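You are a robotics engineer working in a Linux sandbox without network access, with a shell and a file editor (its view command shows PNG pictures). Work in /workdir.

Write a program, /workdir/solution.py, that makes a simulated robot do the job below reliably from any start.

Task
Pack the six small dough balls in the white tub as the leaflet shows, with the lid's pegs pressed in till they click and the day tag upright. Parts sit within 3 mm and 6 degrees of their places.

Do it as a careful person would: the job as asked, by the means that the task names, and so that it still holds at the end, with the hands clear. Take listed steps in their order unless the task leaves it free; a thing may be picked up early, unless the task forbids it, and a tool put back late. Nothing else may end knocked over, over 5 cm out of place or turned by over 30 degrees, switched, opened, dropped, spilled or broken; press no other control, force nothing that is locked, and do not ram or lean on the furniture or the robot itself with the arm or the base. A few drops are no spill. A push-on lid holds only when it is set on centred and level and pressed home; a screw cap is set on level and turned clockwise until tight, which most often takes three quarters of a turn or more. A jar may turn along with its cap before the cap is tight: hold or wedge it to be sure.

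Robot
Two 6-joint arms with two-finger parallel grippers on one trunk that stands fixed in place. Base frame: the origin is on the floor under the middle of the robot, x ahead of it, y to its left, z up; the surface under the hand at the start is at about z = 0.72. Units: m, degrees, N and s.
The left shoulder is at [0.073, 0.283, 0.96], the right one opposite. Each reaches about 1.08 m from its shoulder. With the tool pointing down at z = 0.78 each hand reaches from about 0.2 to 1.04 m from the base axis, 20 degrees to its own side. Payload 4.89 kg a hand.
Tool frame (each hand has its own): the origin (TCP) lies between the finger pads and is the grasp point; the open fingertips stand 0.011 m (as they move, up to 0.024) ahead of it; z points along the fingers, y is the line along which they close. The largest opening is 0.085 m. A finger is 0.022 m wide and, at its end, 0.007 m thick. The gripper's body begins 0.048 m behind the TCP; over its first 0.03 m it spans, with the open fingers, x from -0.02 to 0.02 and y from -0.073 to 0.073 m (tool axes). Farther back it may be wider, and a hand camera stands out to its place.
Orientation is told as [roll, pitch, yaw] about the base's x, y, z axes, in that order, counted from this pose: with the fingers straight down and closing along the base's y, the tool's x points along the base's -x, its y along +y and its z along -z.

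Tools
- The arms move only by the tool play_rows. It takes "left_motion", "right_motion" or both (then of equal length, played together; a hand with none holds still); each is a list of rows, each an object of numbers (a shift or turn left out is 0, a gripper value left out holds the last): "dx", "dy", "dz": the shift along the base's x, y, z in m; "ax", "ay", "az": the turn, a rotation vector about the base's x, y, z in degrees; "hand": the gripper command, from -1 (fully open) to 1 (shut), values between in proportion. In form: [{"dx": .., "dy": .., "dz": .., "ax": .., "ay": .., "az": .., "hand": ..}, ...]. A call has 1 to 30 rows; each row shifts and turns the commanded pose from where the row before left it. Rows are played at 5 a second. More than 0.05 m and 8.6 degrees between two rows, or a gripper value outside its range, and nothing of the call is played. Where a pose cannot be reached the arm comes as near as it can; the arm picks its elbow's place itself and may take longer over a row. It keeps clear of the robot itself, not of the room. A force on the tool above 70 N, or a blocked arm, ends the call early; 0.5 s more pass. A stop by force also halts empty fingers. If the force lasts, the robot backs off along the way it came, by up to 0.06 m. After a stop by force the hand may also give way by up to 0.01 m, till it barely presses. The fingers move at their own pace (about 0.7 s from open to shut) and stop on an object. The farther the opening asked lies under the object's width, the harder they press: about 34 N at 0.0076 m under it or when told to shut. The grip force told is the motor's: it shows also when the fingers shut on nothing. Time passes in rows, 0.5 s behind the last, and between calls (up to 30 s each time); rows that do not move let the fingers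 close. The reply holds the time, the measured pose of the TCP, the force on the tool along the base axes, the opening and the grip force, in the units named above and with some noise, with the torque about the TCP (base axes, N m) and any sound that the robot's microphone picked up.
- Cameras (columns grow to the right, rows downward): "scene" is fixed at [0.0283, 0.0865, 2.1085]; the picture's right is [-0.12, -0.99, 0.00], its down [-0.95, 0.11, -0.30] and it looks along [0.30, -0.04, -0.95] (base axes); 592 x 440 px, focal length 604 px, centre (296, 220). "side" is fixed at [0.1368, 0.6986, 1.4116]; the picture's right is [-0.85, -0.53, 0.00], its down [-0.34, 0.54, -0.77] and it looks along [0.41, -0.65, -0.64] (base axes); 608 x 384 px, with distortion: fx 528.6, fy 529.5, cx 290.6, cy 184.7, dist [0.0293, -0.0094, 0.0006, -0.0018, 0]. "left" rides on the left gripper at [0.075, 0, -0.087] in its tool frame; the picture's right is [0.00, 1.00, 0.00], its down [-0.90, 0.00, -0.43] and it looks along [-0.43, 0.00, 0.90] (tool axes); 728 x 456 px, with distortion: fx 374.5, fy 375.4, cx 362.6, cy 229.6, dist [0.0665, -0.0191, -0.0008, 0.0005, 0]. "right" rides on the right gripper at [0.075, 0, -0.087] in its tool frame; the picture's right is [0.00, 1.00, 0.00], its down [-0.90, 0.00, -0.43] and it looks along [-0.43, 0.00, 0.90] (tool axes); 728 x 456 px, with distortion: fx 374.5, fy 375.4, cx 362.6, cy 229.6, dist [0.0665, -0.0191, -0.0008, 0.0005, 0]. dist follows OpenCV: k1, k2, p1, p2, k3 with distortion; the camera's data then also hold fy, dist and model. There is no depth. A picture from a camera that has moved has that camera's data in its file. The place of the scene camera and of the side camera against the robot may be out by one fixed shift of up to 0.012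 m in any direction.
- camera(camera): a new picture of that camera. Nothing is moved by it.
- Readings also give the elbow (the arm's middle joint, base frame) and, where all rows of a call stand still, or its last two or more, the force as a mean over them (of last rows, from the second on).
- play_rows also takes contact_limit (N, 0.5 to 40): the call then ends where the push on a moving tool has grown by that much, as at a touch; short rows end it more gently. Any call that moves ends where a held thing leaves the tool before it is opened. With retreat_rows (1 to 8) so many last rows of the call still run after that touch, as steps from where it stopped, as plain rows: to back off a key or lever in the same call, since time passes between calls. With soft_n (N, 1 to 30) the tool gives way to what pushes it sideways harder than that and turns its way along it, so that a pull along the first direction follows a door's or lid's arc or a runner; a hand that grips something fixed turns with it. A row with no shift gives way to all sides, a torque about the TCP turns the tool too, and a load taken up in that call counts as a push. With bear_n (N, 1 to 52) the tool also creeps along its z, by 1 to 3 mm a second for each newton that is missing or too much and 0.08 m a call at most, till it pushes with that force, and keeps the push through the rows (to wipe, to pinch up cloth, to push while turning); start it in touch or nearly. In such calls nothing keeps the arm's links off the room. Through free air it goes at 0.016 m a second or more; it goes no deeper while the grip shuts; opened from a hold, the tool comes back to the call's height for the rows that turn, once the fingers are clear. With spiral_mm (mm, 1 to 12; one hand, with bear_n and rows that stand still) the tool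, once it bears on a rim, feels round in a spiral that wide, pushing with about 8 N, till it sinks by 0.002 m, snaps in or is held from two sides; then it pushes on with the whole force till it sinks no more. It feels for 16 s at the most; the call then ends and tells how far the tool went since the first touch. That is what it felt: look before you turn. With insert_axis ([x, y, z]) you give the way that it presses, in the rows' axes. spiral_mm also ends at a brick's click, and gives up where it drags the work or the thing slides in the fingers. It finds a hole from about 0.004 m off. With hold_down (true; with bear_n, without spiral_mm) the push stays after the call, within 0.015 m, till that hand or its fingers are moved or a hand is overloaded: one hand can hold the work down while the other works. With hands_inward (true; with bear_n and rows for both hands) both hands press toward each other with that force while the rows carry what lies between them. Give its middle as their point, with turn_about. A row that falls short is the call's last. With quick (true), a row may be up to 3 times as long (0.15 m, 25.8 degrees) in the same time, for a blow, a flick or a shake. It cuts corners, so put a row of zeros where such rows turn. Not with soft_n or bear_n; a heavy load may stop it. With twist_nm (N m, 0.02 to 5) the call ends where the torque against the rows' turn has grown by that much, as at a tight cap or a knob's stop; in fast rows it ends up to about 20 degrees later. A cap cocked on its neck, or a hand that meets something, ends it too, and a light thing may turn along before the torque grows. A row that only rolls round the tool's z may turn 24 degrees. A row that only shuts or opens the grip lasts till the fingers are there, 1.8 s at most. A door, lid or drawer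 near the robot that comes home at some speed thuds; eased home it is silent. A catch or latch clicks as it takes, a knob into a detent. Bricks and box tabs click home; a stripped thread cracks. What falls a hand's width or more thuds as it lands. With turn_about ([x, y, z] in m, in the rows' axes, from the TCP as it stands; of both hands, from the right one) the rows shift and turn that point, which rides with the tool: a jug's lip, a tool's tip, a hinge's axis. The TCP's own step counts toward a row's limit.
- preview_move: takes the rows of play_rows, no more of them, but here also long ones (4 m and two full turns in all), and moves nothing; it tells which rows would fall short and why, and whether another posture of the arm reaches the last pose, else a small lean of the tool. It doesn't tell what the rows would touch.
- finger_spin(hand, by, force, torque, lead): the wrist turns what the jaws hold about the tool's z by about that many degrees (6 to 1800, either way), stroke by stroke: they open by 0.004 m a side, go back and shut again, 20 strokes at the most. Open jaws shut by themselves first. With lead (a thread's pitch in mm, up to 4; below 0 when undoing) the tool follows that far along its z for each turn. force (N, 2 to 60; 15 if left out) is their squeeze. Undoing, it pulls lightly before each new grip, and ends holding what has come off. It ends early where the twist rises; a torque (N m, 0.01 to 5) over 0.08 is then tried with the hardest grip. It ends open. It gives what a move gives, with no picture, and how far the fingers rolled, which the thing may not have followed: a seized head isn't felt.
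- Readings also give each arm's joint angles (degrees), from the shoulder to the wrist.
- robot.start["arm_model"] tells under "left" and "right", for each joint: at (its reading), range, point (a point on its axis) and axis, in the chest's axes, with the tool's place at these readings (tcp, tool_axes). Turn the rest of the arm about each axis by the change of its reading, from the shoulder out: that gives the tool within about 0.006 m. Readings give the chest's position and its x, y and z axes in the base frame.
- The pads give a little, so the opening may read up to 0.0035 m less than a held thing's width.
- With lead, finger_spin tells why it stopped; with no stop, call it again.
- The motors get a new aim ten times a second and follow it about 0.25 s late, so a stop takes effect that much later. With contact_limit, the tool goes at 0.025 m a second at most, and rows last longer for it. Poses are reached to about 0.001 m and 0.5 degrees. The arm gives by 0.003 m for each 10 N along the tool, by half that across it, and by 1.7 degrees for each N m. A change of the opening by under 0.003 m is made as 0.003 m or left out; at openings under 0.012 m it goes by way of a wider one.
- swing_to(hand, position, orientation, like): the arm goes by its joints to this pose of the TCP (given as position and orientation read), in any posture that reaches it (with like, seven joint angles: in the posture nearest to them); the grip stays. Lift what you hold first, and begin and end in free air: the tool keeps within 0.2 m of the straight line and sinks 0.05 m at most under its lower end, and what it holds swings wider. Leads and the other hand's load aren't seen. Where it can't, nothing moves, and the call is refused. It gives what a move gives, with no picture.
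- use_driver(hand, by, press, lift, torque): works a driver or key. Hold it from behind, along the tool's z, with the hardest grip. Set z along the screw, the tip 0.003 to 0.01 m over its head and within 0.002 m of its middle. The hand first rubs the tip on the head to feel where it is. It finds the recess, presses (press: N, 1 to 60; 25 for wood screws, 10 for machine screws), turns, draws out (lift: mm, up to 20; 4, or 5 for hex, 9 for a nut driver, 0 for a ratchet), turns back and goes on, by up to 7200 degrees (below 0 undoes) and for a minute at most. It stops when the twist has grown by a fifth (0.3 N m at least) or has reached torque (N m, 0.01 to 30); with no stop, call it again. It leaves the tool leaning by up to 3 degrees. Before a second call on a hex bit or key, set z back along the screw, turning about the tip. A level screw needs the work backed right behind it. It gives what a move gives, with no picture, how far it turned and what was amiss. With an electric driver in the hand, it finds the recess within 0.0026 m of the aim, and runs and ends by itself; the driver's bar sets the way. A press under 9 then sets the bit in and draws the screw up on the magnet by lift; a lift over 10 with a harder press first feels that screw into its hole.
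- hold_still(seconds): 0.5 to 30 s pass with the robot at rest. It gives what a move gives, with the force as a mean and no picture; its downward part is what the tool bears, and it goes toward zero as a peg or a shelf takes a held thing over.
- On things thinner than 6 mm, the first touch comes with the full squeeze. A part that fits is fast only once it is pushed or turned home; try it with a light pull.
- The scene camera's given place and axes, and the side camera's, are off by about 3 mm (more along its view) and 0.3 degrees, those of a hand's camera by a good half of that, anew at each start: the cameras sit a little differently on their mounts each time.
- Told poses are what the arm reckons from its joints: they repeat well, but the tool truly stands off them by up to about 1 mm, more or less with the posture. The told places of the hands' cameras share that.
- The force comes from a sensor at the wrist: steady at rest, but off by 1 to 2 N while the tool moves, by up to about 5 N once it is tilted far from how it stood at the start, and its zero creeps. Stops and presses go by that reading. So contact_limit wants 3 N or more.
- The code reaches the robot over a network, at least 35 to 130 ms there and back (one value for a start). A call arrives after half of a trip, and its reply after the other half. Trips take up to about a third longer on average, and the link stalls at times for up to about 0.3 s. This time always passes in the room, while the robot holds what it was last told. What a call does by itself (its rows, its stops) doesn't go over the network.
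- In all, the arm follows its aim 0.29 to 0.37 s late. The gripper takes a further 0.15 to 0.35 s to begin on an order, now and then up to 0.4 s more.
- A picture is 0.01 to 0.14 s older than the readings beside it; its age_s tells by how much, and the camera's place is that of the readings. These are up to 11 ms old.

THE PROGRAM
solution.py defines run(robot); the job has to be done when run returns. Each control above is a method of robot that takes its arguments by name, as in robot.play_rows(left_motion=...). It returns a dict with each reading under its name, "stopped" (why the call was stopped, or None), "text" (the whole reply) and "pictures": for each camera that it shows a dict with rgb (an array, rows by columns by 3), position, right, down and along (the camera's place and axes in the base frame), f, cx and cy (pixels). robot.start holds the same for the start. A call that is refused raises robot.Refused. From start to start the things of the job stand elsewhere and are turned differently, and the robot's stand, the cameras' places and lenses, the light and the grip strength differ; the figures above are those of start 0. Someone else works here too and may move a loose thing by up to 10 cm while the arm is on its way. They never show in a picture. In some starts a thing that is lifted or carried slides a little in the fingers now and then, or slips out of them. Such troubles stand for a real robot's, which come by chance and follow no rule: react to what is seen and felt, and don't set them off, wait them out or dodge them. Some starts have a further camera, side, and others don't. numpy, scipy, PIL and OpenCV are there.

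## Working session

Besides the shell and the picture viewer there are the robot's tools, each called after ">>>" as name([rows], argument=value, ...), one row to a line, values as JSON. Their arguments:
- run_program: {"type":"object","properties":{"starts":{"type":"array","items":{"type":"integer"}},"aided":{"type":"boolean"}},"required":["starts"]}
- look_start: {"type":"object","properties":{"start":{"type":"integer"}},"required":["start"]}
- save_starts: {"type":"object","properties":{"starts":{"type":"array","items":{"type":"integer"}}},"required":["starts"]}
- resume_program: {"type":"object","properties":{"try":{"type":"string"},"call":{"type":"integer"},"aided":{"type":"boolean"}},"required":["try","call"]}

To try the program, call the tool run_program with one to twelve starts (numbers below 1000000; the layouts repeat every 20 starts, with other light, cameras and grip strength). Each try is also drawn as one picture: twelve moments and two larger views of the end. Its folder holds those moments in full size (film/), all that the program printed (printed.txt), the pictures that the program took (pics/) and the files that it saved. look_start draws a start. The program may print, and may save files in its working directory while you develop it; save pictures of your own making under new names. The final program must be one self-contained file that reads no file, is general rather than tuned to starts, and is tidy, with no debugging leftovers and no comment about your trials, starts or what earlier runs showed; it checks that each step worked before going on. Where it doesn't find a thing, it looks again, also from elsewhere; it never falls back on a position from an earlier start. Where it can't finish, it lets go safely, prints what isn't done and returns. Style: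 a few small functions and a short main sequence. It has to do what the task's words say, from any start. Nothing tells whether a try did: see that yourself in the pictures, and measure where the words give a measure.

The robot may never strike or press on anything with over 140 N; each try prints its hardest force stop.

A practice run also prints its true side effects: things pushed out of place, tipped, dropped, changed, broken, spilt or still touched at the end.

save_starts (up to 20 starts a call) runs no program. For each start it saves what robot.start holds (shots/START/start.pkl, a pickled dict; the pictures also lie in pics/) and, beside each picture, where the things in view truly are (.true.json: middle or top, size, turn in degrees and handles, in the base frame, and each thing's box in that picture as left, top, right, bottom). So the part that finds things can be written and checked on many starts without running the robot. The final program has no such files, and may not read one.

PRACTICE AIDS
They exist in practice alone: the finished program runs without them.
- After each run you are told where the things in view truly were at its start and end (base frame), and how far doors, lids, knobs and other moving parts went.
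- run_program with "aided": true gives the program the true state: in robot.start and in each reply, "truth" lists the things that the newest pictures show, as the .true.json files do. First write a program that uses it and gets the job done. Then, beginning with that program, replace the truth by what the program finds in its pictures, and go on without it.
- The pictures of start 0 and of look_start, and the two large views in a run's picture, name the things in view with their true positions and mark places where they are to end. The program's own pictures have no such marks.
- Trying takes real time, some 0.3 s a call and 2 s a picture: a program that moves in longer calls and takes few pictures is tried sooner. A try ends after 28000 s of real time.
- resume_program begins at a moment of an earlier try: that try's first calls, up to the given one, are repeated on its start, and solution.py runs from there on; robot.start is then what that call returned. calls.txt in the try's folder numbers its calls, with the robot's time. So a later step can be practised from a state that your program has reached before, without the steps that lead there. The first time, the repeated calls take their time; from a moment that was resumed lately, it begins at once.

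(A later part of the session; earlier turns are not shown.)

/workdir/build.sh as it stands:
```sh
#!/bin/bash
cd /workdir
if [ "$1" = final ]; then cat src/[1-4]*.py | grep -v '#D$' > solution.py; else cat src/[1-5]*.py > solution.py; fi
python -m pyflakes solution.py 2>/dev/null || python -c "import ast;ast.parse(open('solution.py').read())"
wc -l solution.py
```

```bash
cd /workdir; cat src/3_arm.py src/5_debug.py; sed -n 1,260p src/4_job.py
```

```text
# ---------------------------------------------------------------- moving

def rows_along(poses, step, turn):
    """Rows that lead straight from pose to pose."""
    path = poses[:1]
    for a, b in zip(map(numbers, poses), map(numbers, poses[1:])):
        count = int(max(norm(b[:3] - a[:3]) / step, abs(b[3:] - a[3:]).sum() / turn)) + 1
        path += [pose(*p) for p in np.linspace(a, b, count + 1)[1:]]
    return [dict(zip(("dx", "dy", "dz", "ax", "ay", "az"), np.r_[(Q - P)[:3, 3] / 1000, turn_of(Q @ inv(P))].tolist()))
            for P, Q in zip(path, path[1:])]


def route(start, goal):
    """The corners of a way to the goal that leads over everything on the table."""
    level = max(TABLE + 130, min(start[2, 3], goal[2, 3]))
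    return [raised(T, level - T[2, 3]) for T in (start, goal) if T[2, 3] < level - 1] + [goal]


# What a hand holds: the part, the grip, the part's pose in the hand, and where it can be set down again.
Load = namedtuple("Load", "part grip held origin")


class Arm:
    """One arm, its gripper and its camera. reply, the robot's latest, is shared with the other arm."""

    def __init__(self, robot, side, reply):
        self.robot, self.side, self.sign, self.reply = robot, side, 1 if side == "left" else -1, reply
        self.home = pose(430, 600 * self.sign, 1050)
        self.mount = inv(self.pose) @ camera_pose(robot.start["pictures"][side])
        self.posture = self.reading("joint angles").tolist()
        self.fix, self.gains = np.eye(4), 1
        self.opening, self.load = 85, None

    def reading(self, name):
        return np.array(self.reply[f"{self.side}_{name}"])

    @property
    def pose(self):
        return pose(*self.reading("position") * 1000, *self.reading("orientation")[::-1])

    @property
    def gap(self):
        return float(self.reading("finger_gap")) * 1000

    def play(self, rows, **options):
        """Play rows. Tells whether they ran to their end."""
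        self.reply.update(self.robot.play_rows(**{f"{self.side}_motion": rows}, **options))
        if self.reply["stopped"] or "heard" in self.reply["text"] or "out of reach" in self.reply["text"]: log("    !", self.side, str(self.reply["stopped"])[11:70], [l[:100] for l in self.reply["text"].split("\n") if "heard" in l or "reach" in l], six(self.pose), self.reading("force"), round(self.gap, 1))  #D
        travelled(self)  #D
        return not self.reply["stopped"] and "out of reach" not in self.reply["text"]

    def move(self, *goals, step=35, **options):
        """Go straight through these poses. Tells whether the hand arrived."""
        rows = rows_along([self.pose, *goals], step, 8) + [{}]
        return all(self.play(rows[i:i + 30], **options) for i in range(0, len(rows), 30))

    def go(self, *goals, step=35):
        arrived = self.move(*goals, step=step)
        self.check_hold()
        if not arrived:
            raise Failed(f"the {self.side} arm was stopped on its way")

    def travel(self, goal):
        self.go(*route(self.pose, goal))

    def feel(self, way, touch):
        """Go through poses, the first in free air, till the force touch is felt."""
        self.go(way[0], step=12)
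        self.move(*way, step=min(0.45 * touch, 3), contact_limit=touch)
        log("    felt", six(self.pose), (self.pose - way[-1])[:3, 3].round(1), self.reading("force"))  #D
        self.check_hold()

    def press(self, forces):
        """Feel round for a hole, and push straight down into it, harder each time. Tells whether it clicked."""
        for force in forces:
            self.play([{}] * 5, bear_n=force, spiral_mm=4, insert_axis=[0, 0, -1])
            if "snap" in self.reply["text"]:
                return True
        return False

    def weight(self):
        self.reply.update(self.robot.hold_still(seconds=0.5))
        return -self.reading("force")[2]

    def distance_to(self, T):
        return norm((self.pose - T)[:3, 3])

    def strain(self, T):
        """How awkward a hand pose is for this arm."""
        x, y = put(T, np.array([0, 0, 250]))[:2] - (73, 283 * self.sign)
        twist = abs(yaw_of(T) - np.degrees(np.arctan2(y, x)))
        cramp = np.interp(np.hypot(x, y), (0, 230, 270), (500, 8, 0))
        return tilt_of(T) + 0.1 * twist + 3 * max(twist - 145, 0) + cramp

    def reaches(self, poses):
        path = [self.pose]
        for goal in poses:
            path += route(path[-1], goal)
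        text = self.robot.preview_move(**{f"{self.side}_motion": rows_along(path, 500, 90)})["text"]
        if "fall short" in text: log("    no reach", self.side, [six(p, 0) for p in poses], text[28:110])  #D
        return "fall short" not in text

    def park(self):
        if apart(self.pose, self.home) > 10:
            self.move(raised(self.pose, np.clip(self.home[2, 3] - self.pose[2, 3], 0, 120)))
            if not self.move(self.home):
                with contextlib.suppress(self.robot.Refused):
                    self.reply.update(self.robot.swing_to(hand=self.side, position=(self.home[:3, 3] / 1000).tolist(),
                                                          orientation=[0, 0, 0], like=self.posture))

    def grip(self, opening):
        if opening != self.opening:
            self.opening = opening
            rows = [{"hand": float(np.clip(1 - opening / 42.65, -1, 1))}, {}, {}]
            if not self.play(rows):
                self.play(rows)

    def holds(self):
        return self.gap > 2 and self.reading("grip_force") > 0.4

    def check_hold(self):
        if self.load and not (self.holds() and abs(self.gap - self.load.grip.width) < 3 + 0.25 * self.opening):
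            raise Failed("it is not between the fingers")

    def look(self, at_load=False):
        """A picture, with the fingers and, unless it is looked at, their load left out."""
        reply = self.robot.camera(camera=self.side)
        view = View(reply["pictures"][self.side], self.fix, self.gains)
        note(view, reply, self)  #D
        view.hand = view.told @ inv(self.mount)
        view.hide(gripper(self.gap), view.hand, margin=7)
        if self.load and not at_load:
            view.hide(self.load.part.shape.solids, view.hand @ self.load.held, margin=8)
        view.own = view.blind
        return view




import pickle, warnings, zlib, copy
warnings.simplefilter("ignore")
np.set_printoptions(suppress=True, precision=2, linewidth=200, legacy="1.25")
TRUTH = []
def log(*a):
    with open("log.txt", "a") as f: print(*a, file=f)
def six(T, n=1):
    v = numbers(T).round(n)
    return "[" + " ".join(f"{a:g}" for a in v + 0.0) + "]"
COUNT = [0]
def note(view, reply, arm):
    TRUTH[:] = reply.get("truth", [])
    COUNT[0] += 1
    view.meta = dict(n=COUNT[0], side=arm.side, gains=arm.gains, truth=list(TRUTH), gap=arm.gap)
def slim(a):
    if isinstance(a, View):
        d = {k: v for k, v in a.__dict__.items() if k not in ("rgb", "hsv", "images", "blind", "heights", "own")}
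        d["own"] = zlib.compress(a.own.tobytes())
        d["blind"] = zlib.compress(a.blind.tobytes())
        d["heights"] = None if a.heights is None else zlib.compress(a.heights.tobytes(), 1)
        return ("view", d)
    if isinstance(a, Shape): return ("shape", a.name, a.sunk)
    if isinstance(a, list): return [slim(b) for b in a]
    return a
def rec(kind, *args):
    with open("rec.pkl", "ab") as f: pickle.dump((kind, slim(list(args))), f)
def nearest(shape, T):
    c = middle(shape, T); key = {"tub": "dough tub"}.get(shape.name, shape.name)
    ts = [t for t in TRUTH if key in t["name"]]
    return (min(ts, key=lambda t: norm(np.array(t["centre"]) * 1000 - c)), c) if ts else (None, c)
def truth(shape, T):
    t, c = nearest(shape, T)
    return "" if t is None else f"| true-seen {(np.array(t['centre']) * 1000 - c).round(1)} tilt {t['tilt']}"
def inhand(arm, shape, held):
    t, c = nearest(shape, arm.pose @ held)
    return "" if t is None else f"| true in hand {((np.array(t['centre']) * 1000 - c) @ arm.pose[:3, :3]).round(1)} tilt {t['tilt']}"

class Primed:
    """A robot whose start holds readings and both hand pictures, also after a resume."""
    def __init__(self, robot):
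        self.robot, self.start = robot, dict(robot.start)
        if not {"left", "right"} <= set(self.start.get("pictures") or ()):
            self.start = dict(robot.hold_still(seconds=0.5))
            self.start["pictures"] = {s: robot.camera(camera=s)["pictures"][s] for s in ("left", "right")}
            COUNT[0] += 2
    def __getattr__(self, name): return getattr(self.robot, name)

def grasped(arm): arm.trip = [arm.reply["clock"], 0.0, arm.pose]
def travelled(arm):
    if getattr(arm, "trip", None):
        arm.trip[1] += arm.distance_to(arm.trip[2]); arm.trip[2] = arm.pose
def since(arm):
    return f"| since grasp {arm.reply['clock'] - arm.trip[0]:.1f} s {arm.trip[1]:.0f} mm" if getattr(arm, "trip", None) and arm.load else ""
PARTS = [LONG_DIVIDER, SHORT_DIVIDER, DOUGH_BALL, TUB_LID, LOCKING_PEG, DAY_TAG]
def keep(job):
    index = lambda items: [([p is part for p in PARTS].index(True), T) for part, T in items]
    state = dict(clock=job.arm.reply["clock"], tub=job.tub, cover=(job.cover[0].name, job.cover[1]), todo=index(job.todo), seated=index(job.seated),
                 loose=index(job.loose), fixtures=job.fixtures, cams=[(a.fix, a.gains) for a in job.arms], arm=job.arm.side, opening=[a.opening for a in job.arms])
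    with open("states.pkl", "ab") as f: pickle.dump(state, f)
def restore(job, state):
    job.tub, job.cover, job.fixtures = state["tub"], ({"tub": TUB, "lid": as_seen(TUB_LID)}[state["cover"][0]], state["cover"][1]), state["fixtures"]
    job.todo, job.seated, job.loose = ([(PARTS[i], T) for i, T in state[k]] for k in ("todo", "seated", "loose"))
    for a, (a.fix, a.gains), a.opening in zip(job.arms, state["cams"], state["opening"]): pass
    job.arm = job.arms[state["arm"] == "left"]
DROPS, DROPPED, DICE = {}, {}, []
def practice_drop(job, goal):
    arm, name = job.arm, job.arm.load.part.shape.name
    if not DICE: DICE.append(np.random.default_rng(int(abs(job.tub[0, 3] * 1000)) + DROPS.get("seed", 0)))
    chance, most = DROPS.get(name, (0, 0))
    key = (name, len(job.todo))
    if DROPPED.get(key, 0) >= most or DICE[0].random() > chance: return
    DROPPED[key] = DROPPED.get(key, 0) + 1
    rows = rows_along([arm.pose, goal], 35, 8)
    at = int(DICE[0].integers(0, len(rows)))
    rows = rows[:at + 4]
    arm.opening = min(arm.gap + 8, 85)
    rows[max(at - 1, 0)]["hand"] = float(1 - arm.opening / 42.65)
    arm.play(rows[:27] + [{}] * 3)
    log("PRACTICE DROP", name, at, six(inv(job.tub) @ arm.pose, 0))
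    arm.check_hold()
# ---------------------------------------------------------------- how the parts are held

# hand: the hand's pose in the part's frame. width: the part's, between the pads.
# wide, tight, loose: the openings to come with, to hold and to let go.
# deeper: how much farther the fingers go if nothing stops them. risk: how much less sure it is.
Grip = namedtuple("Grip", "hand width wide tight loose deeper risk")


def grip_at(tips, width, risk=0, deeper=0, slack=12):
    """A firm grip, given by the pose of the fingertips in the part's frame."""
    risk += 3 * deeper + 5 * (12 - slack)
    return Grip(tips @ pose(z=fingertip(width)), width, width + slack, 0, width + 8, deeper, risk)


def by_faces(xs, z, leans):
    return [grip_at(pose(x, 0, z, 0, lean), 4, abs(x + 1) / 3) for x in xs for lean in leans]


def by_edges(xs):
    """Grips across a divider that lies flat or aslant."""
    return [grip_at(pose(x, 0, 17, 0, 0, slant - 90) @ pose(0, 0, -17 * sin - depth, spin),
                    34 * np.sqrt(1 - sin ** 2) + 4 * sin, abs(x) / 4 + 1.5 * abs(slant), 6 - depth, slack)
            for x in xs for slant in (-36, -24, -12, 0, 12, 24, 36) for sin in [abs(np.sin(np.radians(slant)))]
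            for depth in (6, 0) for spin in (0, 180) for slack in (12, 5)]


def by_sides(z, width):
    """Grips across a peg or tag that has fallen over."""
    return [grip_at(pose(0, 0, z, 90, lean) @ pose(0, 0, -depth, spin), width, 0, 6 - depth, slack)
            for lean in (60, 90, 110, 135) for depth in (6, 0) for spin in (0, 180) for slack in (12, 5)]


def one_end_first(length):
    """A divider's way past the rim: one end dips in and is laid against the wall, then the other follows."""
    slant = -np.degrees(14 / length)
    return [pose(2, 0, 61, 0, slant), pose(2, 0, 48, 0, slant), pose(-1.8, 0, 48, 0, slant),
            pose(-1.8, 0, 39), pose(-1, 0, 34), pose(-1, 0, -5)]


# rest: its height as it is laid out. sunk: how much of it its holder or seat hides. holder: what it stands in.
# way: the poses, counted from its place, by which it goes in. touch: the force that tells that it is blocked.
# push: the forces with which it is pressed in if it is not home then. weight: its most, in N.
# caught: the height over its place up to which the tub keeps it from falling over.
# grips: those that can put it in its place. pickups: those after which the other hand has to take it over.
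Part = namedtuple("Part", "shape rest sunk holder way touch push weight caught grips pickups")
RACK = [box(85, 22, (0, 0)), box((46, 64), 9, (12, 12)), box((-64, -46), 9, (12, 12))]
LONG_DIVIDER = Part(LONG, 6, -1, RACK, one_end_first(213), 8, (), 0.4, 15,
                    by_faces((0, -15, 15, -55, 55, -82, 82), 14, (0, -20, 20)),
                    by_edges((-90, -65, -45, -20, 20, 45, 65, 90)) + by_faces((-60, -20, 20, 60), 18, (135, 225)))
SHORT_DIVIDER = Part(SHORT, 6, -1, RACK, one_end_first(143), 8, (), 0.4, 15,
                     by_faces((-20, 20, -35, 35, -49, 49), 14, (0, -20, 20)),
                     by_edges((-58, -44, -28, 0, 28, 44, 58)) + by_faces((-50, -28, 28, 50), 18, (135, 225)))
DOUGH_BALL = Part(BALL, 4, -1, [box(45, 45, (0, 0))], [pose(z=55), pose(z=-0.5)], 4, (), 1, 12,
                  [Grip(pose(0, 0, 33, 45), 45, 64, 45, 54, 0, 0)], [])
TUB_LID = Part(LID, 0, 6.5, [], [pose(z=22), pose(z=-5)], 10, (), 3, 22, [grip_at(pose(z=14), 16)], [])
LOCKING_PEG = Part(PEG, 5, 15, [box(20, 20, (1, 1)), box(10, 10, (13, 13))], [pose(z=28), pose(z=19)],
                   6, (32, 52), 0.2, 8,
                   [grip_at(pose(z=18.7), 18), grip_at(pose(-6, 0, 23.5, 0, 30), 18)], by_sides(2, 8.5))
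DAY_TAG = Part(TAG, 5, 17, [box(26, 20, (1, 1)), box(24, 6, (13, 13))], [pose(z=28), pose(z=-3)],
               6, (10,), 0.2, 10,
               [grip_at(pose(0, -4, 27, 90), 40), grip_at(pose(0, -9.5, 35.5, 90, 30), 40)], by_sides(11, 40))

# The leaflet's steps: each part and its place in the tub's frame.
STEPS = [(LONG_DIVIDER, pose(z=4)),
         *[(SHORT_DIVIDER, pose(x, 0, 4, 90)) for x in (36, -36)],
         *[(DOUGH_BALL, pose(x, y, 4)) for x in (72, 0, -72) for y in (37, -37)],
         (TUB_LID, pose(z=45)),
         *[(LOCKING_PEG, pose(x, 0, 40)) for x in (-HOLE_X, HOLE_X)],
         (DAY_TAG, pose(0, POCKET_Y, 10))]

# What the fingers have to keep clear of: the tub's floor, pocket, walls, lugs and ribs, and the leaflet behind it.
TUB_WALLS = [box(111, 76, (4, 4)), POCKET,
             *[solid * (x, y, 1) for x in (1, -1) for y in (1, -1) for solid in (
                 box(111, (72, 76), (52, 52)), box((107, 111), 76, (52, 52)), box((111, 136), 16, (52, 52)),
                 box((30, 42), (64, 72), (34, 34)), box((99, 107), 6, (34, 34)))]]
LEAFLET_FOOT, LEAFLET_LEAN = 100, 0.7
LEAFLET = [box(310, (LEAFLET_FOOT + LEAFLET_LEAN * z, 420), (z, z)) for z in range(10, 250, 10)]


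def twins(shape, step=90):
    """The turns of a part about its own upright that change nothing."""
    return [pose(yaw=yaw) for yaw in range(0, 360, shape.period or step)]


def as_seen(part, T=np.eye(4)):
    """The part's shape, less what a socket hides of it when it is upright."""
    return part.shape._replace(sunk=part.sunk) if tilt_of(T) < 8 else part.shape


def difference(shape, A, B):
    """How far any point of a part lies from itself in two poses."""
    points = np.vstack(shape.solids)
    return norm(put(A, points) - put(B, points), axis=1).max()


# ---------------------------------------------------------------- keeping track of the table

class Job:
    """The two arms and what they know of the table."""

    def __init__(self, robot):
        self.robot, reply = robot, dict(robot.start)
        self.arms = [Arm(robot, "right", reply), Arm(robot, "left", reply)]
        self.tub = pose(550, 0, TABLE)
        self.cover = TUB, pose()
        self.todo, self.seated, self.loose, self.fixtures = list(STEPS), [], [], []
        self.ball_fell = False

    @property
    def other(self):
        return self.arms[self.arm is self.arms[0]]

    def parts(self):
        """The parts whose poses are known."""
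        return [(part, self.tub @ place) for part, place in self.seated] + self.loose

    def arms_for(self, T):
        aside = T[1, 3] - self.tub[1, 3]
        return sorted(self.arms, key=lambda arm: -arm.sign * aside - 300 * (arm is self.arm) + 999 * bool(arm.load))

    def use(self, arm):
        self.arm = arm
        self.other.park()

    def views(self, options, arms=None, opening=85):
        """Pictures from the first set of poses that an arm reaches."""
        for arm in arms or self.arms_for(options[0][0]) if options else ():
            self.use(arm)
            for poses in (poses for poses in options if max(map(arm.strain, poses)) < 200 and arm.reaches(poses)):
                arm.travel(poses[0])
                if not arm.load:
                    arm.grip(opening)
                views = [arm.look()]
                for T in poses[1:]:
                    arm.go(T)
                    views.append(arm.look())
                return views
        return []

    def heights(self, shape=TUB, T=None):
        """The map of the heights of what stands on the table. The leaflet stands behind a part that is seen at T."""
        points = put(pose() if T is None else inv(self.tub) @ T, np.vstack(shape.solids))
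        back = max((points @ (0, 1, -LEAFLET_LEAN)).max() - LEAFLET_FOOT, 0)
        solids = self.fixtures + [put(self.tub, solid) for solid in TUB_WALLS + [s + (0, back, 0) for s in LEAFLET]]
        solids += [put(T, solid) for part, T in self.parts() for solid in part.shape.solids]
        grid = np.full((1300, 1800), TABLE, np.float32)
        for solid in sorted(solids, key=lambda s: s[:, 2].max()):
            flat = solid[:, 1::-1] + (900, 0)
            cv2.fillConvexPoly(grid, flat[hull(flat)].round().astype(np.int32), solid[:, 2].max())
        return grid

    def avoid(self, hand, opening):
        """Note that something unseen stands where the fingertips are."""
        self.fixtures += [put(hand, solid[solid[:, 2] < 0]) for solid in gripper(opening)[::3]]

    def prepare(self, views, shape, near=None):
        """Tell the views what can stand before this part, and leave out the known ones of its colour."""
        heights = self.heights(shape, near)
        for view in views:
            view.heights, view.blind = heights, view.own
            for part, T in self.parts():
                if part.shape.colour is shape.colour:
                    view.hide(part.shape.solids, T, margin=2)


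def viewpoint(point, height, yaw, angle, aside=0, lean=0):
    """The hand pose whose camera, height above the point, sees it at this angle from the vertical.

    With lean, all that is tipped away from the robot, which gives a near arm more room.
    """
    return pose(*point, 0, lean) @ pose(yaw=yaw) @ pose(75 - height * np.tan(np.radians(angle)), aside, height - 87.5)


def settle(views, shape, T, reach):
    """Fit a part that may lie any way, though rather on one of its faces."""
    free = range(6) if shape.period else (X, Y, Z, PITCH, ROLL)
    T = fit(views, shape, right_way_up(views, shape, T), free, reach, pose(*bounds(shape)[0]))
    flat = on_its_face(shape, T)
    flat = fit(views, shape, flat, (X, Y, Z, YAW), 4, inv(flat) @ pose(*middle(shape, flat)))
    return right_way_up(views, shape, flat if score(views, shape, flat) > score(views, shape, T) - 0.04 else T)


def ranked(views, shape, poses):
    found = sorted(((score(views, shape, T), T) for T in poses), key=lambda c: -c[0])
    if found and found[0][0] > 0.25: log("  ranked", shape.name, *[f"{m:.2f}{six(T, 0)}" for i, (m, T) in enumerate(found[:12]) if m > 0.25 and all(apart(T, P) > 3 for _, P in found[:i])][:7])  #D
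    return found


def upright_ones(views, shape, rest, count):
    """Scores and poses of what looks like the part standing at this height, the best first."""
    seeds = [T for view in views[-2:] if count for T in likely_places(view, shape, pose(z=TABLE + rest), count)]
    return ranked(views, shape, [fit(views, shape, T, reach=16 if len(views) > 1 else 4) for T in seeds])


def fallen_ones(views, shape, spot, reach, guesses):
    """Scores and poses of what looks like the part lying any way within reach of a spot, the best first."""
    log("  fallen:")  #D
    poses = [settle(views, shape, T, 9) for T in likely_poses(views, shape, spot, reach, 10) + guesses]
    return ranked(views, shape, [T for T in poses if put(T, np.vstack(shape.solids))[:, 2].min() > TABLE - 4
                                 and (shape is not LID or tilt_of(T) < 90)])


def look_over(job, spot):
    """Three pictures of the table round a spot."""
    return job.views([[viewpoint((*spot, TABLE), 340, yaw, angle, aside, lean)
                       for angle, aside in ((28, 0), (12, -70), (12, 70))]
                      for yaw, lean in ((0, 0), (0, 15), (0, 30), (90, 0), (-90, 0))])


def places_to_look(job, shape, rest):
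    """The spots that the scene camera suggests, and then all over the table."""
    for arm in job.arms:
        arm.park()
    scene = View(job.robot.camera(camera="scene")["pictures"]["scene"])
    if shape is not job.cover[0]:
        job.prepare([scene], shape)
    yield from [T[:2, 3] for _, T in upright_ones([scene], shape, rest, 8) if apart(T, job.tub) < WORK_AREA][:2]
    yield from sorted(itertools.product((300, 480, 660), (-300, 0, 300)), key=lambda p: norm(p - job.tub[:2, 3]))


def track_tub(job, views, search=False):
    """Bring the tub's pose up to date from pictures. Tells whether they show it."""
    shape, place = job.cover
    T = fit(views, shape, job.tub @ place, reach=9)
    value, T = max([(score(views, shape, T), T), *upright_ones(views, shape, place[2, 3], 3 * search)],
                   key=lambda c: c[0])
    log("  tub", numbers(inv(job.tub @ place) @ T)[[0, 1, 3]].round(2), round(value, 2)); rec("tub", views, shape, job.tub @ place)  #D
    if value > 0.5:
        job.tub = min((T @ twin @ inv(place) for twin in twins(shape)),
                      key=lambda P: abs(wrap(yaw_of(P) - yaw_of(job.tub))))
    return value > 0.5


def find_tub(job, *first):
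    for spot in itertools.chain(first, places_to_look(job, job.cover[0], job.cover[1][2, 3])):
        if (views := look_over(job, spot)) and track_tub(job, views, search=True):
            return
    raise Failed("the tub is not to be seen")


def check_tub(job, yaw):
    """Have the working arm measure the tub from above."""
    views = job.views([[viewpoint(put(job.tub, np.array([0, 0, 52])), 260, way, 26 if abs(way) > 50 else 20)]
                       for way in (yaw, 0)], [job.arm])
    if not (views and track_tub(job, views)):
        raise Failed("the tub is not where it was")


def calibrate_camera(job, arm):
    """Learn from the tub how a hand's camera sits, and its colour cast."""
    for _ in range(3):
        over = [pose(*job.tub[:2, 3], TABLE + height, yaw) @ pose(x, y) for height, yaw, x, y in
                [(190, 0, 0, 0), (150, -90, 0, 0), (130, 0, 20, 50), (130, 0, 20, -50), (150, 90, 0, 0)]]
        if not (views := job.views([over, over[:4], over[:1] + over[2:4]], [arm])):
            return
        fix, T = calibrate(views, TUB, job.tub)
        log("calibrated", arm.side, six(fix, 2), six(T, 2), white_gains(views, T), [round(match(view, TUB, T), 2) for view in views])  #D
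        if min(match(view, TUB, T) for view in views) > 0.2:
            arm.fix, arm.gains, job.tub = fix, arm.gains * white_gains(views, T), T
```

```bash
cd /workdir; sed -n 260,742p src/4_job.py
```

```text
            arm.fix, arm.gains, job.tub = fix, arm.gains * white_gains(views, T), T
            return
        find_tub(job, job.tub[:2, 3])


def survey(job, wanted, spot):
    """Note the parts that stand round a spot, and a wanted one that has fallen there."""
    views = look_over(job, spot)
    if not views:
        return
    log(" SURVEY", wanted.shape.name, np.round(spot))  #D
    job.loose = [(part, T) for part, T in job.loose if norm(T[:2, 3] - spot) > 170]
    for part in (TUB_LID, LONG_DIVIDER, SHORT_DIVIDER, DOUGH_BALL, LOCKING_PEG, DAY_TAG):
        job.prepare(views, part.shape)
        missing = sum(p is part for p, _ in job.todo) - sum(p is part for p, _ in job.loose)
        rec("upright", views, as_seen(part), part.rest, missing, spot) if missing > 0 else None  #D
        for value, T in upright_ones(views, as_seen(part), part.rest, missing + 2) if missing > 0 else ():
            if value > 0.5 and norm(T[:2, 3] - spot) < 230 and all(apart(T, P) > 25 for p, P in job.loose if p is part):
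                job.loose.append((part, T))
                if apart(T, job.tub) > 110:
                    job.fixtures += [put(T, solid) for solid in part.holder]
    job.loose.sort(key=lambda known: norm(known[1][:2, 3] - spot))
    job.prepare(views, wanted.shape)
    places = [job.tub @ place for part, place in job.todo if part is wanted]
    if len(places) > sum(part is wanted for part, _ in job.loose):
        for view in views:
            view.hide(LEAFLET[1:], job.tub)
        rec("fallen", views, wanted.shape, spot, places)  #D
        found = fallen_ones(views, wanted.shape, spot, 190, places)
        job.loose[:0] = [(wanted, T) for value, T in found[:1] if value > 0.35]
    job.loose = [(part, T) for part, T in job.loose if apart(T, job.tub) < WORK_AREA]


def close_views(job, shape, T):
    """Two pictures of a part from near by, if possible with nothing in the way."""
    point, heights = middle(shape, T), job.heights(shape, T)
    height = max(130 + 0.5 * bounds(shape)[1][0], TABLE + 200 - point[2])
    along = wrap(yaw_of(T), 180) if shape.period else 0
    options = [[viewpoint(point, height, wrap(along + turn), 22, height * aside, lean) for aside in asides]
               for lean in (0, 20, 40) for turn in (0, 180, 90, -90) for asides in ((0.4, -0.4), (0.7, 0), (0, -0.7))]
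    options = [poses for poses in options
               if abs(yaw_of(poses[0])) < 130 and all(clearance(heights, P, 12) > 5 for P in poses)]
    if tilt_of(T) > 10:
        points = put(T, scatter(shape, 50))
        options.sort(key=lambda poses: -min(round(3 * in_sight(heights, (P @ job.arm.mount)[:3, 3], points).mean())
                                            for P in poses))
    return job.views(options, opening=12)


def inspect(job, part, T):
    """The part's pose from two close pictures, if it is about at T."""
    shape = as_seen(part, T)
    if not (views := close_views(job, shape, T)):
        return None
    if apart(T, job.tub) < 150 and part is not TUB_LID:
        track_tub(job, views)
    job.prepare(views, shape, T)
    rec("inspect", views, shape, T)  #D
    shifted = fit(views, shape, T, (X, Y, Z), 16)
    free = settle(views, shape, shifted, 6)
    level = fit(views, shape, raised(shifted, T[2, 3] - shifted[2, 3]), reach=6)
    value, best = score(views, shape, level), level
    if tilt_of(T) > 1 or value < max(score(views, shape, free) - 0.12, 0.5):
        value, best = [*fallen_ones(views, part.shape, middle(shape, T)[:2], 30, [free, level]), (0, T)][0]
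    log("  inspect", shape.name, six(best), "level" if best is level else "FREE", round(value, 2), truth(shape, best))  #D
    return best if value > 0.35 else None


def find(job, part):
    """The pose of a part of this kind that isn't yet known to be in its place."""
    spots = places_to_look(job, as_seen(part), part.rest)
    while True:
        if known := [number for number, (p, _) in enumerate(job.loose) if p is part]:
            guess = job.loose.pop(known[0])[1]
            if (T := inspect(job, part, guess)) is not None:
                return T
        elif (spot := next(spots, None)) is not None:
            survey(job, part, spot)
        else:
            raise Failed(f"no {part.shape.name} is to be seen")


# ---------------------------------------------------------------- planning a grip

def clearance(heights, hand, opening, width=None):
    """How far the gripper stays above what is on the table, at an opening and as it closes to a width."""
    openings = (opening, width + 2) if width else (opening,)
    points = np.vstack([gripper_points(round(gap)) for gap in openings])
    return above(heights, put(hand @ pose(z=fingertip(opening) - fingertip(width or opening)), points)).min()


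def hands_clash(a, a_opening, b, b_opening):
    gaps, _ = KDTree(gripper_points(round(a_opening))).query(
        put(inv(a) @ b, gripper_points(round(b_opening))), distance_upper_bound=3)
    return gaps.min() < 3


def handovers(job, part, held, grip, giver):
    """Ways to pass a part to the other hand, the easiest first: the part's pose, the giver's, and the new grip."""
    taker, ways, heights = job.arms[giver is job.arms[0]], [], job.heights()
    for new, twin in itertools.product([new for new in part.grips if tilt_of(new.hand) < 1], twins(part.shape, 30)):
        a, b = inv(held @ twin), new.hand
        if hands_clash(a, grip.loose, b, new.wide + 4):
            continue
        side = (a[:3, 2] - b[:3, 2]) * giver.sign
        between = pose()
        between[:3, :3] = Rotation.align_vectors([(0, 1, 0), (0, 0, 1)], [side, a[:3, 2] + b[:3, 2] + 0.01],
                                                 [np.inf, 1])[0].as_matrix()
        for yaw, spin in itertools.product((0, -30, 30), range(0, 360, 45)):
            T = pose(max(job.tub[0, 3] - 60, 470), 0, TABLE + 160, yaw, spin) @ between @ pose(*-bounds(part.shape)[0])
            strain = giver.strain(T @ a) + taker.strain(T @ b) + new.risk + abs(yaw) / 2
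            if strain < 300 and min(clearance(heights, T @ hand, 85) for hand in (a, b)) > 15:
                ways.append((strain, T, T @ a, new))
    return [way[1:] for way in sorted(ways, key=lambda way: way[0])]


def seat_for(job, part, place, grip, heights):
    """The strain at the part's place, and that place, turned so that it suits the working arm and this grip."""
    def strain(seat):
        hand = job.tub @ seat @ grip.hand
        return job.arm.strain(hand) + 500 * (part is not DOUGH_BALL and clearance(heights, hand, grip.loose) < 0)

    return min(((strain(place @ twin), place @ twin) for twin in twins(part.shape)), key=lambda s: s[0])


def ways_to_take(job, part, T, heights):
    """The grips that there is room for, each with the pose in which it counts the part to be, and its risk."""
    if part is DOUGH_BALL:  # it need not be taken level
        ways = [(part.grips[0], pose(*middle(BALL, T), yaw, lean) @ pose(0, 0, -17, -45), 3 * lean)
                for yaw in range(0, 360, 15) for lean in (0, 7, 15)]
    else:
        if not part.shape.period:
            T = T @ pose(yaw=np.degrees(np.arctan2(-T[2, 0], T[2, 1]))) if tilt_of(T) > 10 else pose(*T[:3, 3])
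        ways = [(grip, T @ twin, 0) for grip in part.grips + part.pickups for twin in twins(part.shape, 15)]
    return ((grip, P, risk + grip.risk) for grip, P, risk in ways
            if tilt_of(P @ grip.hand) < 50 and clearance(heights, P @ grip.hand, grip.wide, grip.width) > -0.8)


def is_final(part, grip):
    """Whether the part can be put in its place with this grip."""
    return any(grip is final for final in part.grips)


def with_margin(heights):
    return cv2.dilate(heights, np.ones((9, 9), np.uint8))


def plan(job, part, T, place):
    """Choose an arm and a grip, if any will do: the grip, the part's pose as it counts it, and the hand's later yaw."""
    heights = job.heights(part.shape, T)
    roomy, ways = with_margin(heights), list(ways_to_take(job, part, T, heights))
    for arm in job.arms_for(T) if ways else ():
        job.use(arm)
        options = []
        for grip, P, risk in ways:
            hand = P @ grip.hand
            strain, seat = seat_for(job, part, place, grip, heights) if is_final(part, grip) else (100, None)
            strain += arm.strain(hand) + risk + 30 * (clearance(roomy, hand, grip.wide, grip.width) < -0.8)
            if strain < 500:
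                options.append((strain, grip, P, seat))
        log("  options", arm.side, len(options), *[f"{o[0]:.0f}{six(o[1].hand, 0)}" for o in sorted(options, key=lambda o: o[0])[:2]])  #D
        for _, grip, P, seat in sorted(options, key=lambda option: option[0])[:40]:
            then = [job.tub @ seat @ grip.hand] if is_final(part, grip) else [
                hand for _, hand, _ in handovers(job, part, inv(grip.hand), grip, arm)[:1]]
            if then and arm.reaches([P @ grip.hand @ pose(z=50), P @ grip.hand, *then]):
                return grip, P, yaw_of(then[0])
    return None


def plan_drag(job, part, T):
    """The shortest level shift after which there is room for a grip, and the hand pose on the part that makes it."""
    heights, points = job.heights(part.shape, T), put(T, scatter(part.shape, 200))
    roomy, size = with_margin(heights), bounds(part.shape)[1]
    along = T[:3, size.argmax()] * (1, 1, 0)
    heading = np.degrees(np.arctan2(along[1], along[0]))
    hands = [pose(*middle(part.shape, T) + share * size.max() * along, wrap(heading + turn)) @ pose(z=fingertip(0))
             for share in (0, 0.15, -0.15, 0.3, -0.3) for turn in (90, -90, 0, 180)]
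    for distance, turn in itertools.product((15, 30, 45, 60, 80, 110), range(0, 360, 30)):
        path = np.linspace(0, distance * pose(yaw=heading + turn)[:3, 0], distance // 3)
        blocked, shift = above(heights, points + path[:, None]) < -3, pose(*path[-1])
        if (blocked.any(0) & ~blocked[0]).sum() > 4 or not any(ways_to_take(job, part, shift @ T, roomy)):
            continue
        free = [hand for hand in hands if all(clearance(heights, pose(*by) @ hand, 0) > 0 for by in path)]
        for arm, hand in itertools.product(job.arms_for(T), free):
            if arm.strain(hand) < 30:
                job.use(arm)
                if arm.reaches([hand, shift @ hand]):
                    return shift, hand
    return None


# ---------------------------------------------------------------- handling

def clear_of_all(job, hand):
    """The working hand's pose, raised or lowered so that its load passes over the tub."""
    shape, place = job.cover
    lowest = put(hand @ job.arm.load.held, np.vstack(job.arm.load.part.shape.solids))[:, 2].min()
    return raised(hand, put(job.tub @ place, np.vstack(shape.solids))[:, 2].max() + 20 - lowest)


def release(arm):
    """Let the load go, and draw the hand back."""
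    opening, arm.load = arm.load.grip.loose, None
    arm.grip(opening)
    arm.go(arm.pose @ pose(z=45), step=10)


def lift(job, tare):
    """Raise the load clear of the tub. If something heavier comes up with it, put it back."""
    arm, start = job.arm, job.arm.pose
    arm.go(raised(start, 20), step=8)
    log("    weight", round(arm.weight() - tare, 1), arm.load.part.shape.name)  #D
    if arm.weight() - tare > arm.load.part.weight + 2.2:
        job.avoid(raised(start, 3), arm.load.grip.wide)
        arm.move(raised(start, -5), step=3, contact_limit=10)
        release(arm)
        raise Failed("it is stuck")
    arm.go(clear_of_all(job, arm.pose), step=15)


def pick(job, part, T, grip):
    """Take the part up, after a last look from just above it."""
    arm, shape = job.arm, as_seen(part, T)
    arm.travel(T @ grip.hand @ pose(z=50))
    arm.grip(85)
    view = arm.look()
    job.prepare([view], shape, T)
    rec("last", [view], shape, T, grip.hand)  #D
    seen = fit([view], shape, T, (Y, YAW) if bounds(shape)[1][0] > 100 else (X, Y), 9, grip.hand)
    log("  last look", six(inv(T @ grip.hand) @ seen @ grip.hand), round(match(view, shape, seen), 2), round(filled(view, shape, seen), 2), truth(shape, seen))  #D
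    if filled(view, shape, seen) < 0.5:
        raise Failed("it is not where it was")
    hand = seen @ grip.hand
    arm.grip(grip.wide)
    tare = arm.weight()
    end = hand @ pose(z=-0.7 - grip.deeper)
    arm.feel([hand @ pose(z=22), end], min(part.touch, 5))
    if arm.distance_to(end) > grip.deeper + 3.5:
        job.avoid(arm.pose, grip.wide)
        raise Failed("something is in the fingers' way")
    for opening in range(grip.tight, max(grip.tight - 13, -1), -3):
        arm.grip(opening)
        if arm.reading("grip_force") > 1:
            break
    log("  gripped", arm.opening, round(arm.gap, 1), arm.reading("grip_force"), arm.reading("force")); grasped(arm)  #D
    offset = numbers(inv(hand) @ arm.pose)
    arm.load = Load(part, grip, inv(grip.hand @ pose(offset[X], 0, offset[Z])), seen)
    arm.check_hold()
    lift(job, tare)


def measure_load(job, side_view, doubt):
    """Measure the load's pose in the working hand afresh, and take it if it is off by more than the doubt."""
    arm, (part, _, held, _) = job.arm, job.arm.load
    views = [arm.look(at_load=True), side_view]
    hand, shape, pads = views[0].hand, part.shape, inv(held) @ pose(z=-15)
    job.prepare(views[:1], shape)
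    side = put(inv(hand), side_view.T[:3, 3])[1]
    side_view.hide([solid for solid in gripper(arm.gap) if solid[:, 1].mean() * side > 0], hand, margin=3)
    rec("slide", views, shape, hand, held)  #D
    guesses = [moved(hand @ held, (Z, PITCH), by, pads) for by in itertools.product((0, -10), (0, -12, 12))]
    value, seen = ranked(views[1:], shape, [fit(views[1:], shape, T, (X, Z, PITCH), 12, pads) for T in guesses])[0]
    seen = fit(views, shape, seen, (X, Z, PITCH), 2.5, pads)
    log("  in hand", round(difference(shape, seen, hand @ held), 1), (inv(hand) @ np.r_[middle(shape, seen) - middle(shape, hand @ held), 0])[:3].round(1), numbers(inv(hand) @ seen @ inv(held))[4].round(1), round(value, 2), inhand(arm, shape, held))  #D
    if value > 0.4 and difference(shape, seen, hand @ held) > doubt:
        arm.load = arm.load._replace(held=inv(hand) @ seen)


def check_slide(job):
    """Show the load to the other hand's camera, which looks at it level, to see whether it has slid."""
    arm, other = job.arm, job.other
    arm.travel(pose(*job.tub[:2, 3], TABLE + 180, 0, numbers(arm.pose)[PITCH]))
    point = middle(arm.load.part.shape, arm.pose @ arm.load.held)
    beside = pose(*point, -90 * other.sign) @ pose(-150, 0, 54, 0, -65)
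    if other.reaches([beside]):
        other.grip(85)
        other.travel(beside)
        view = other.look()
        other.go(other.home)
        measure_load(job, view, 2)


def hand_over(job):
    """Pass the load to the other hand, which takes it so that it can put it in its place."""
    giver, taker = job.arm, job.other
    part, old, held, origin = giver.load
    for T, hand, grip in handovers(job, part, held, old, giver)[:8]:
        if giver.reaches([hand]):
            giver.travel(hand)
            if taker.reaches([T @ grip.hand @ pose(z=70), T @ grip.hand]):
                break
    else:
        raise Failed("the hands can't meet")
    taker.travel(T @ grip.hand @ pose(z=70))
    taker.grip(85)
    measure_load(job, taker.look(), 0)
    T = giver.pose @ giver.load.held @ inv(hand @ held) @ T
    taker.grip(grip.wide + 4)
    taker.feel([T @ grip.hand @ pose(z=25), T @ grip.hand], 5)
    if taker.distance_to(T @ grip.hand) > 3.5:
        raise Failed("the other hand can't get at it")
    taker.grip(grip.tight)
    if not taker.holds():
        raise Failed("the other hand has missed it")
    taker.load = Load(part, grip, inv(grip.hand), pose(*middle(part.shape, origin)[:2], TABLE, yaw_of(T)))
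    release(giver)
    giver.go(giver.pose @ pose(z=20))
    job.use(taker)


def put_in(job, place):
    """Carry the load to its place, lower it in and let go. Tells whether it clicked."""
    arm, (part, grip, _, _) = job.arm, job.arm.load
    _, seat = seat_for(job, part, place, grip, job.heights())
    for attempt in range(3):
        practice_drop(job, clear_of_all(job, job.tub @ seat @ part.way[0] @ inv(arm.load.held)))  #D
        arm.go(clear_of_all(job, job.tub @ seat @ part.way[0] @ inv(arm.load.held)))
        if attempt or part is not TUB_LID and match(arm.look(), job.cover[0], job.tub @ job.cover[1]) < 0.3:
            check_tub(job, yaw_of(arm.pose))
        home, *way = [job.tub @ seat @ T @ inv(arm.load.held) for T in (pose(), *part.way)]
        arm.go(clear_of_all(job, way[0]))
        tare = arm.weight()
        arm.feel(way, part.touch)
        clicked = (arm.pose - home)[2, 3] > 2 and arm.press(part.push)
        log("    depth", (arm.pose - home)[:3, 3].round(1), clicked)  #D
        if clicked or -3.3 < (arm.pose - home)[2, 3] < part.caught:
            release(arm)
            return clicked
        lift(job, tare)
        check_slide(job)
    raise Failed("it doesn't go in")


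def coax(job, T, place):
    """Nudge a ball to the middle of its cell, with a light pinch along each diagonal."""
    arm = job.arm
    check_tub(job, 0)
    hands = [job.tub @ place @ pose(yaw=yaw) for yaw in (45, 135)]
    for off, hand in sorted(((abs(put(inv(H), middle(BALL, T))[1]), H) for H in hands), key=lambda c: -c[0]):
        height, pinch = (np.interp(off, (0, 3, 6, 12), by) for by in ((36, 42, 46, 50), (46, 44, 41, 36)))
        arm.grip(53)
        arm.go(raised(hand, 80))
        arm.feel([raised(hand, 70), raised(hand, height)], 3)
        arm.grip(pinch)
        log("    coax", round(off, 1), arm.reading("grip_force"), arm.reading("force"))  #D
        arm.grip(53)
        arm.go(raised(hand, 80), step=10)


def drag(job, shift, hand):
    """Press the shut fingers on a fallen part and draw it along."""
    arm = job.arm
    arm.grip(0)
    arm.travel(raised(hand, 60))
    arm.feel([raised(hand, 25), raised(hand, -2)], 4)
    arm.move(shift @ arm.pose, step=5, bear_n=5)
    log("  dragged", six(shift), six(arm.pose), arm.reading("force"))  #D
    arm.go(raised(arm.pose, 60), step=15)
    return shift


def let_go(job):
    """Set down what a hand still holds where it was taken from, and draw the hands back."""
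    for arm in sorted(job.arms, key=lambda arm: bool(arm.load)):
        if arm.load and arm.holds():
            job.use(arm)
            down = arm.load.origin @ inv(arm.load.held)
            arm.move(*route(arm.pose, raised(down, 30)))
            arm.move(down, step=1.8, contact_limit=4)
            job.loose.append((arm.load.part, arm.load.origin))
        arm.load = None
        if apart(arm.pose, arm.home) > 10:
            arm.grip(min(max(arm.opening, arm.gap + 8), 85))
            arm.move(arm.pose @ pose(z=50), step=15)


def sits(part, T, place):
    """Whether a part's pose is that of its place. All but the balls are held sideways once they are down."""
    shift = middle(part.shape, T - place) @ place[:3, :3]
    off = norm(shift * ((1, 1, 0.4) if part is DOUGH_BALL else (0.3, 0.7, 1.1)))
    turn = min(norm(turn_of(inv(place @ twin) @ T)) for twin in twins(part.shape))
    log("  SITS?", (put(inv(place), middle(part.shape, T)) - bounds(part.shape)[0]).round(1), round(turn if part.shape.period else tilt_of(T), 1)) if off < 20 else None  #D
    return off < 2.6 and (turn if part.shape.period else abs(wrap(tilt_of(T), 180))) < 6


def carry(job, part, place, grip, T, yaw):
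    """Take the part and put it in a place, which is measured by the arm that does so. Tells whether it clicked."""
    if is_final(part, grip) and not hides_tub(part, T):
        check_tub(job, yaw)
    pick(job, part, T, grip)
    if not is_final(part, grip):
        hand_over(job)
        check_tub(job, 0)
    return put_in(job, place)


def hides_tub(part, T):
    return part is TUB_LID and middle(LID, T)[2] > TABLE + 20


def bring(job, part, T, place):
    """Move a part from its pose T to a place, or else to where it is easier to take. Returns its pose as then seen."""
    off = middle(part.shape, T - job.tub @ place)
    in_cell = part is DOUGH_BALL and norm(off[:2]) < 35 and off[2] < 17
    if in_cell:
        coax(job, T, place)
        return inspect(job, part, job.tub @ place)
    if choice := plan(job, part, T, place):
        if carry(job, part, place, *choice):
            return job.tub @ place
        if part.push:  # that may have shifted the tub
            check_tub(job, 0)
        return inspect(job, part, job.tub @ place)
    if (tilt_of(T) > 20 or part is DOUGH_BALL) and (choice := plan_drag(job, part, T)):
        return inspect(job, part, drag(job, *choice) @ T)
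    log("NOROOM", six(T, 0))  #D
    job.loose.append((part, T))
    return find(job, part)


def look_again(job, part):
    """After a mishap: empty the hands, and see afresh where the tub (unless the lid hides it) and the part are."""
    spot = job.arm.pose[:2, 3]
    job.ball_fell |= part is DOUGH_BALL
    let_go(job)
    if part is TUB_LID:
        track_tub(job, look_over(job, job.tub[:2, 3]), search=True)
    else:
        find_tub(job, job.tub[:2, 3])
    survey(job, part, spot)
    return find(job, part)


def do_step(job):
    """Bring the next part to its place, and see that it sits there."""
    part = job.todo[0][0]
    T = first = find(job, part)
    for _ in range(ROUNDS):
        free = [number for number, (p, _) in enumerate(job.todo) if p is part]
        number = min(free, key=lambda n: min(norm(middle(part.shape, job.tub @ job.todo[n][1] - T)[:2]), 35))
        place = job.todo[number][1]
        if sits(part, T, job.tub @ place):
            job.seated.append(job.todo.pop(number))
            if part is TUB_LID:
                job.cover = as_seen(part), place
            return
        try:
            if (T := bring(job, part, T, inv(job.tub) @ first if hides_tub(part, T) else place)) is None:
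                raise Failed("it is not where it should be")
        except Failed as trouble:
            print(f"{part.shape.name}: {trouble}; looking again")
            log("FAILED", trouble, six(job.arm.pose, 0), job.arm.reply["clock"], since(job.arm))  #D
            T = look_again(job, part)
    raise Failed(f"the {part.shape.name} doesn't get to its place")


def recheck_balls(job):
    """A ball that fell may have pushed others aside: have them all seen to once more."""
    balls = [step for step in job.seated if step[0] is DOUGH_BALL]
    job.seated = [step for step in job.seated if step[0] is not DOUGH_BALL]
    job.todo[:0] = balls
    job.loose[:0] = [(part, job.tub @ place) for part, place in balls]
    for _ in balls:
        do_step(job)


def run(robot):
    job = Job(robot)
    try:
        find_tub(job)
        for arm in (job.other, job.arm):
            calibrate_camera(job, arm)
        while job.todo:
            if job.ball_fell and job.todo[0][0] is TUB_LID:
                recheck_balls(job)
            log("STEP", job.todo[0][0].shape.name, job.arm.reply["clock"]); keep(job)  #D
            do_step(job)
        print("The tub is packed.")
    except (Failed, robot.Refused) as trouble:
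        print(f"Stopped: {trouble}. Not in place:", ", ".join(part.shape.name for part, _ in job.todo))
        let_go(job)
    for arm in job.arms:
        arm.park()
```

```bash
cd /workdir; ./build.sh final; tail -5 solution.py
```

```text
1343 solution.py
    except (Failed, robot.Refused) as trouble:
        print(f"Stopped: {trouble}. Not in place:", ", ".join(part.shape.name for part, _ in job.todo))
        let_go(job)
    for arm in job.arms:
        arm.park()
```

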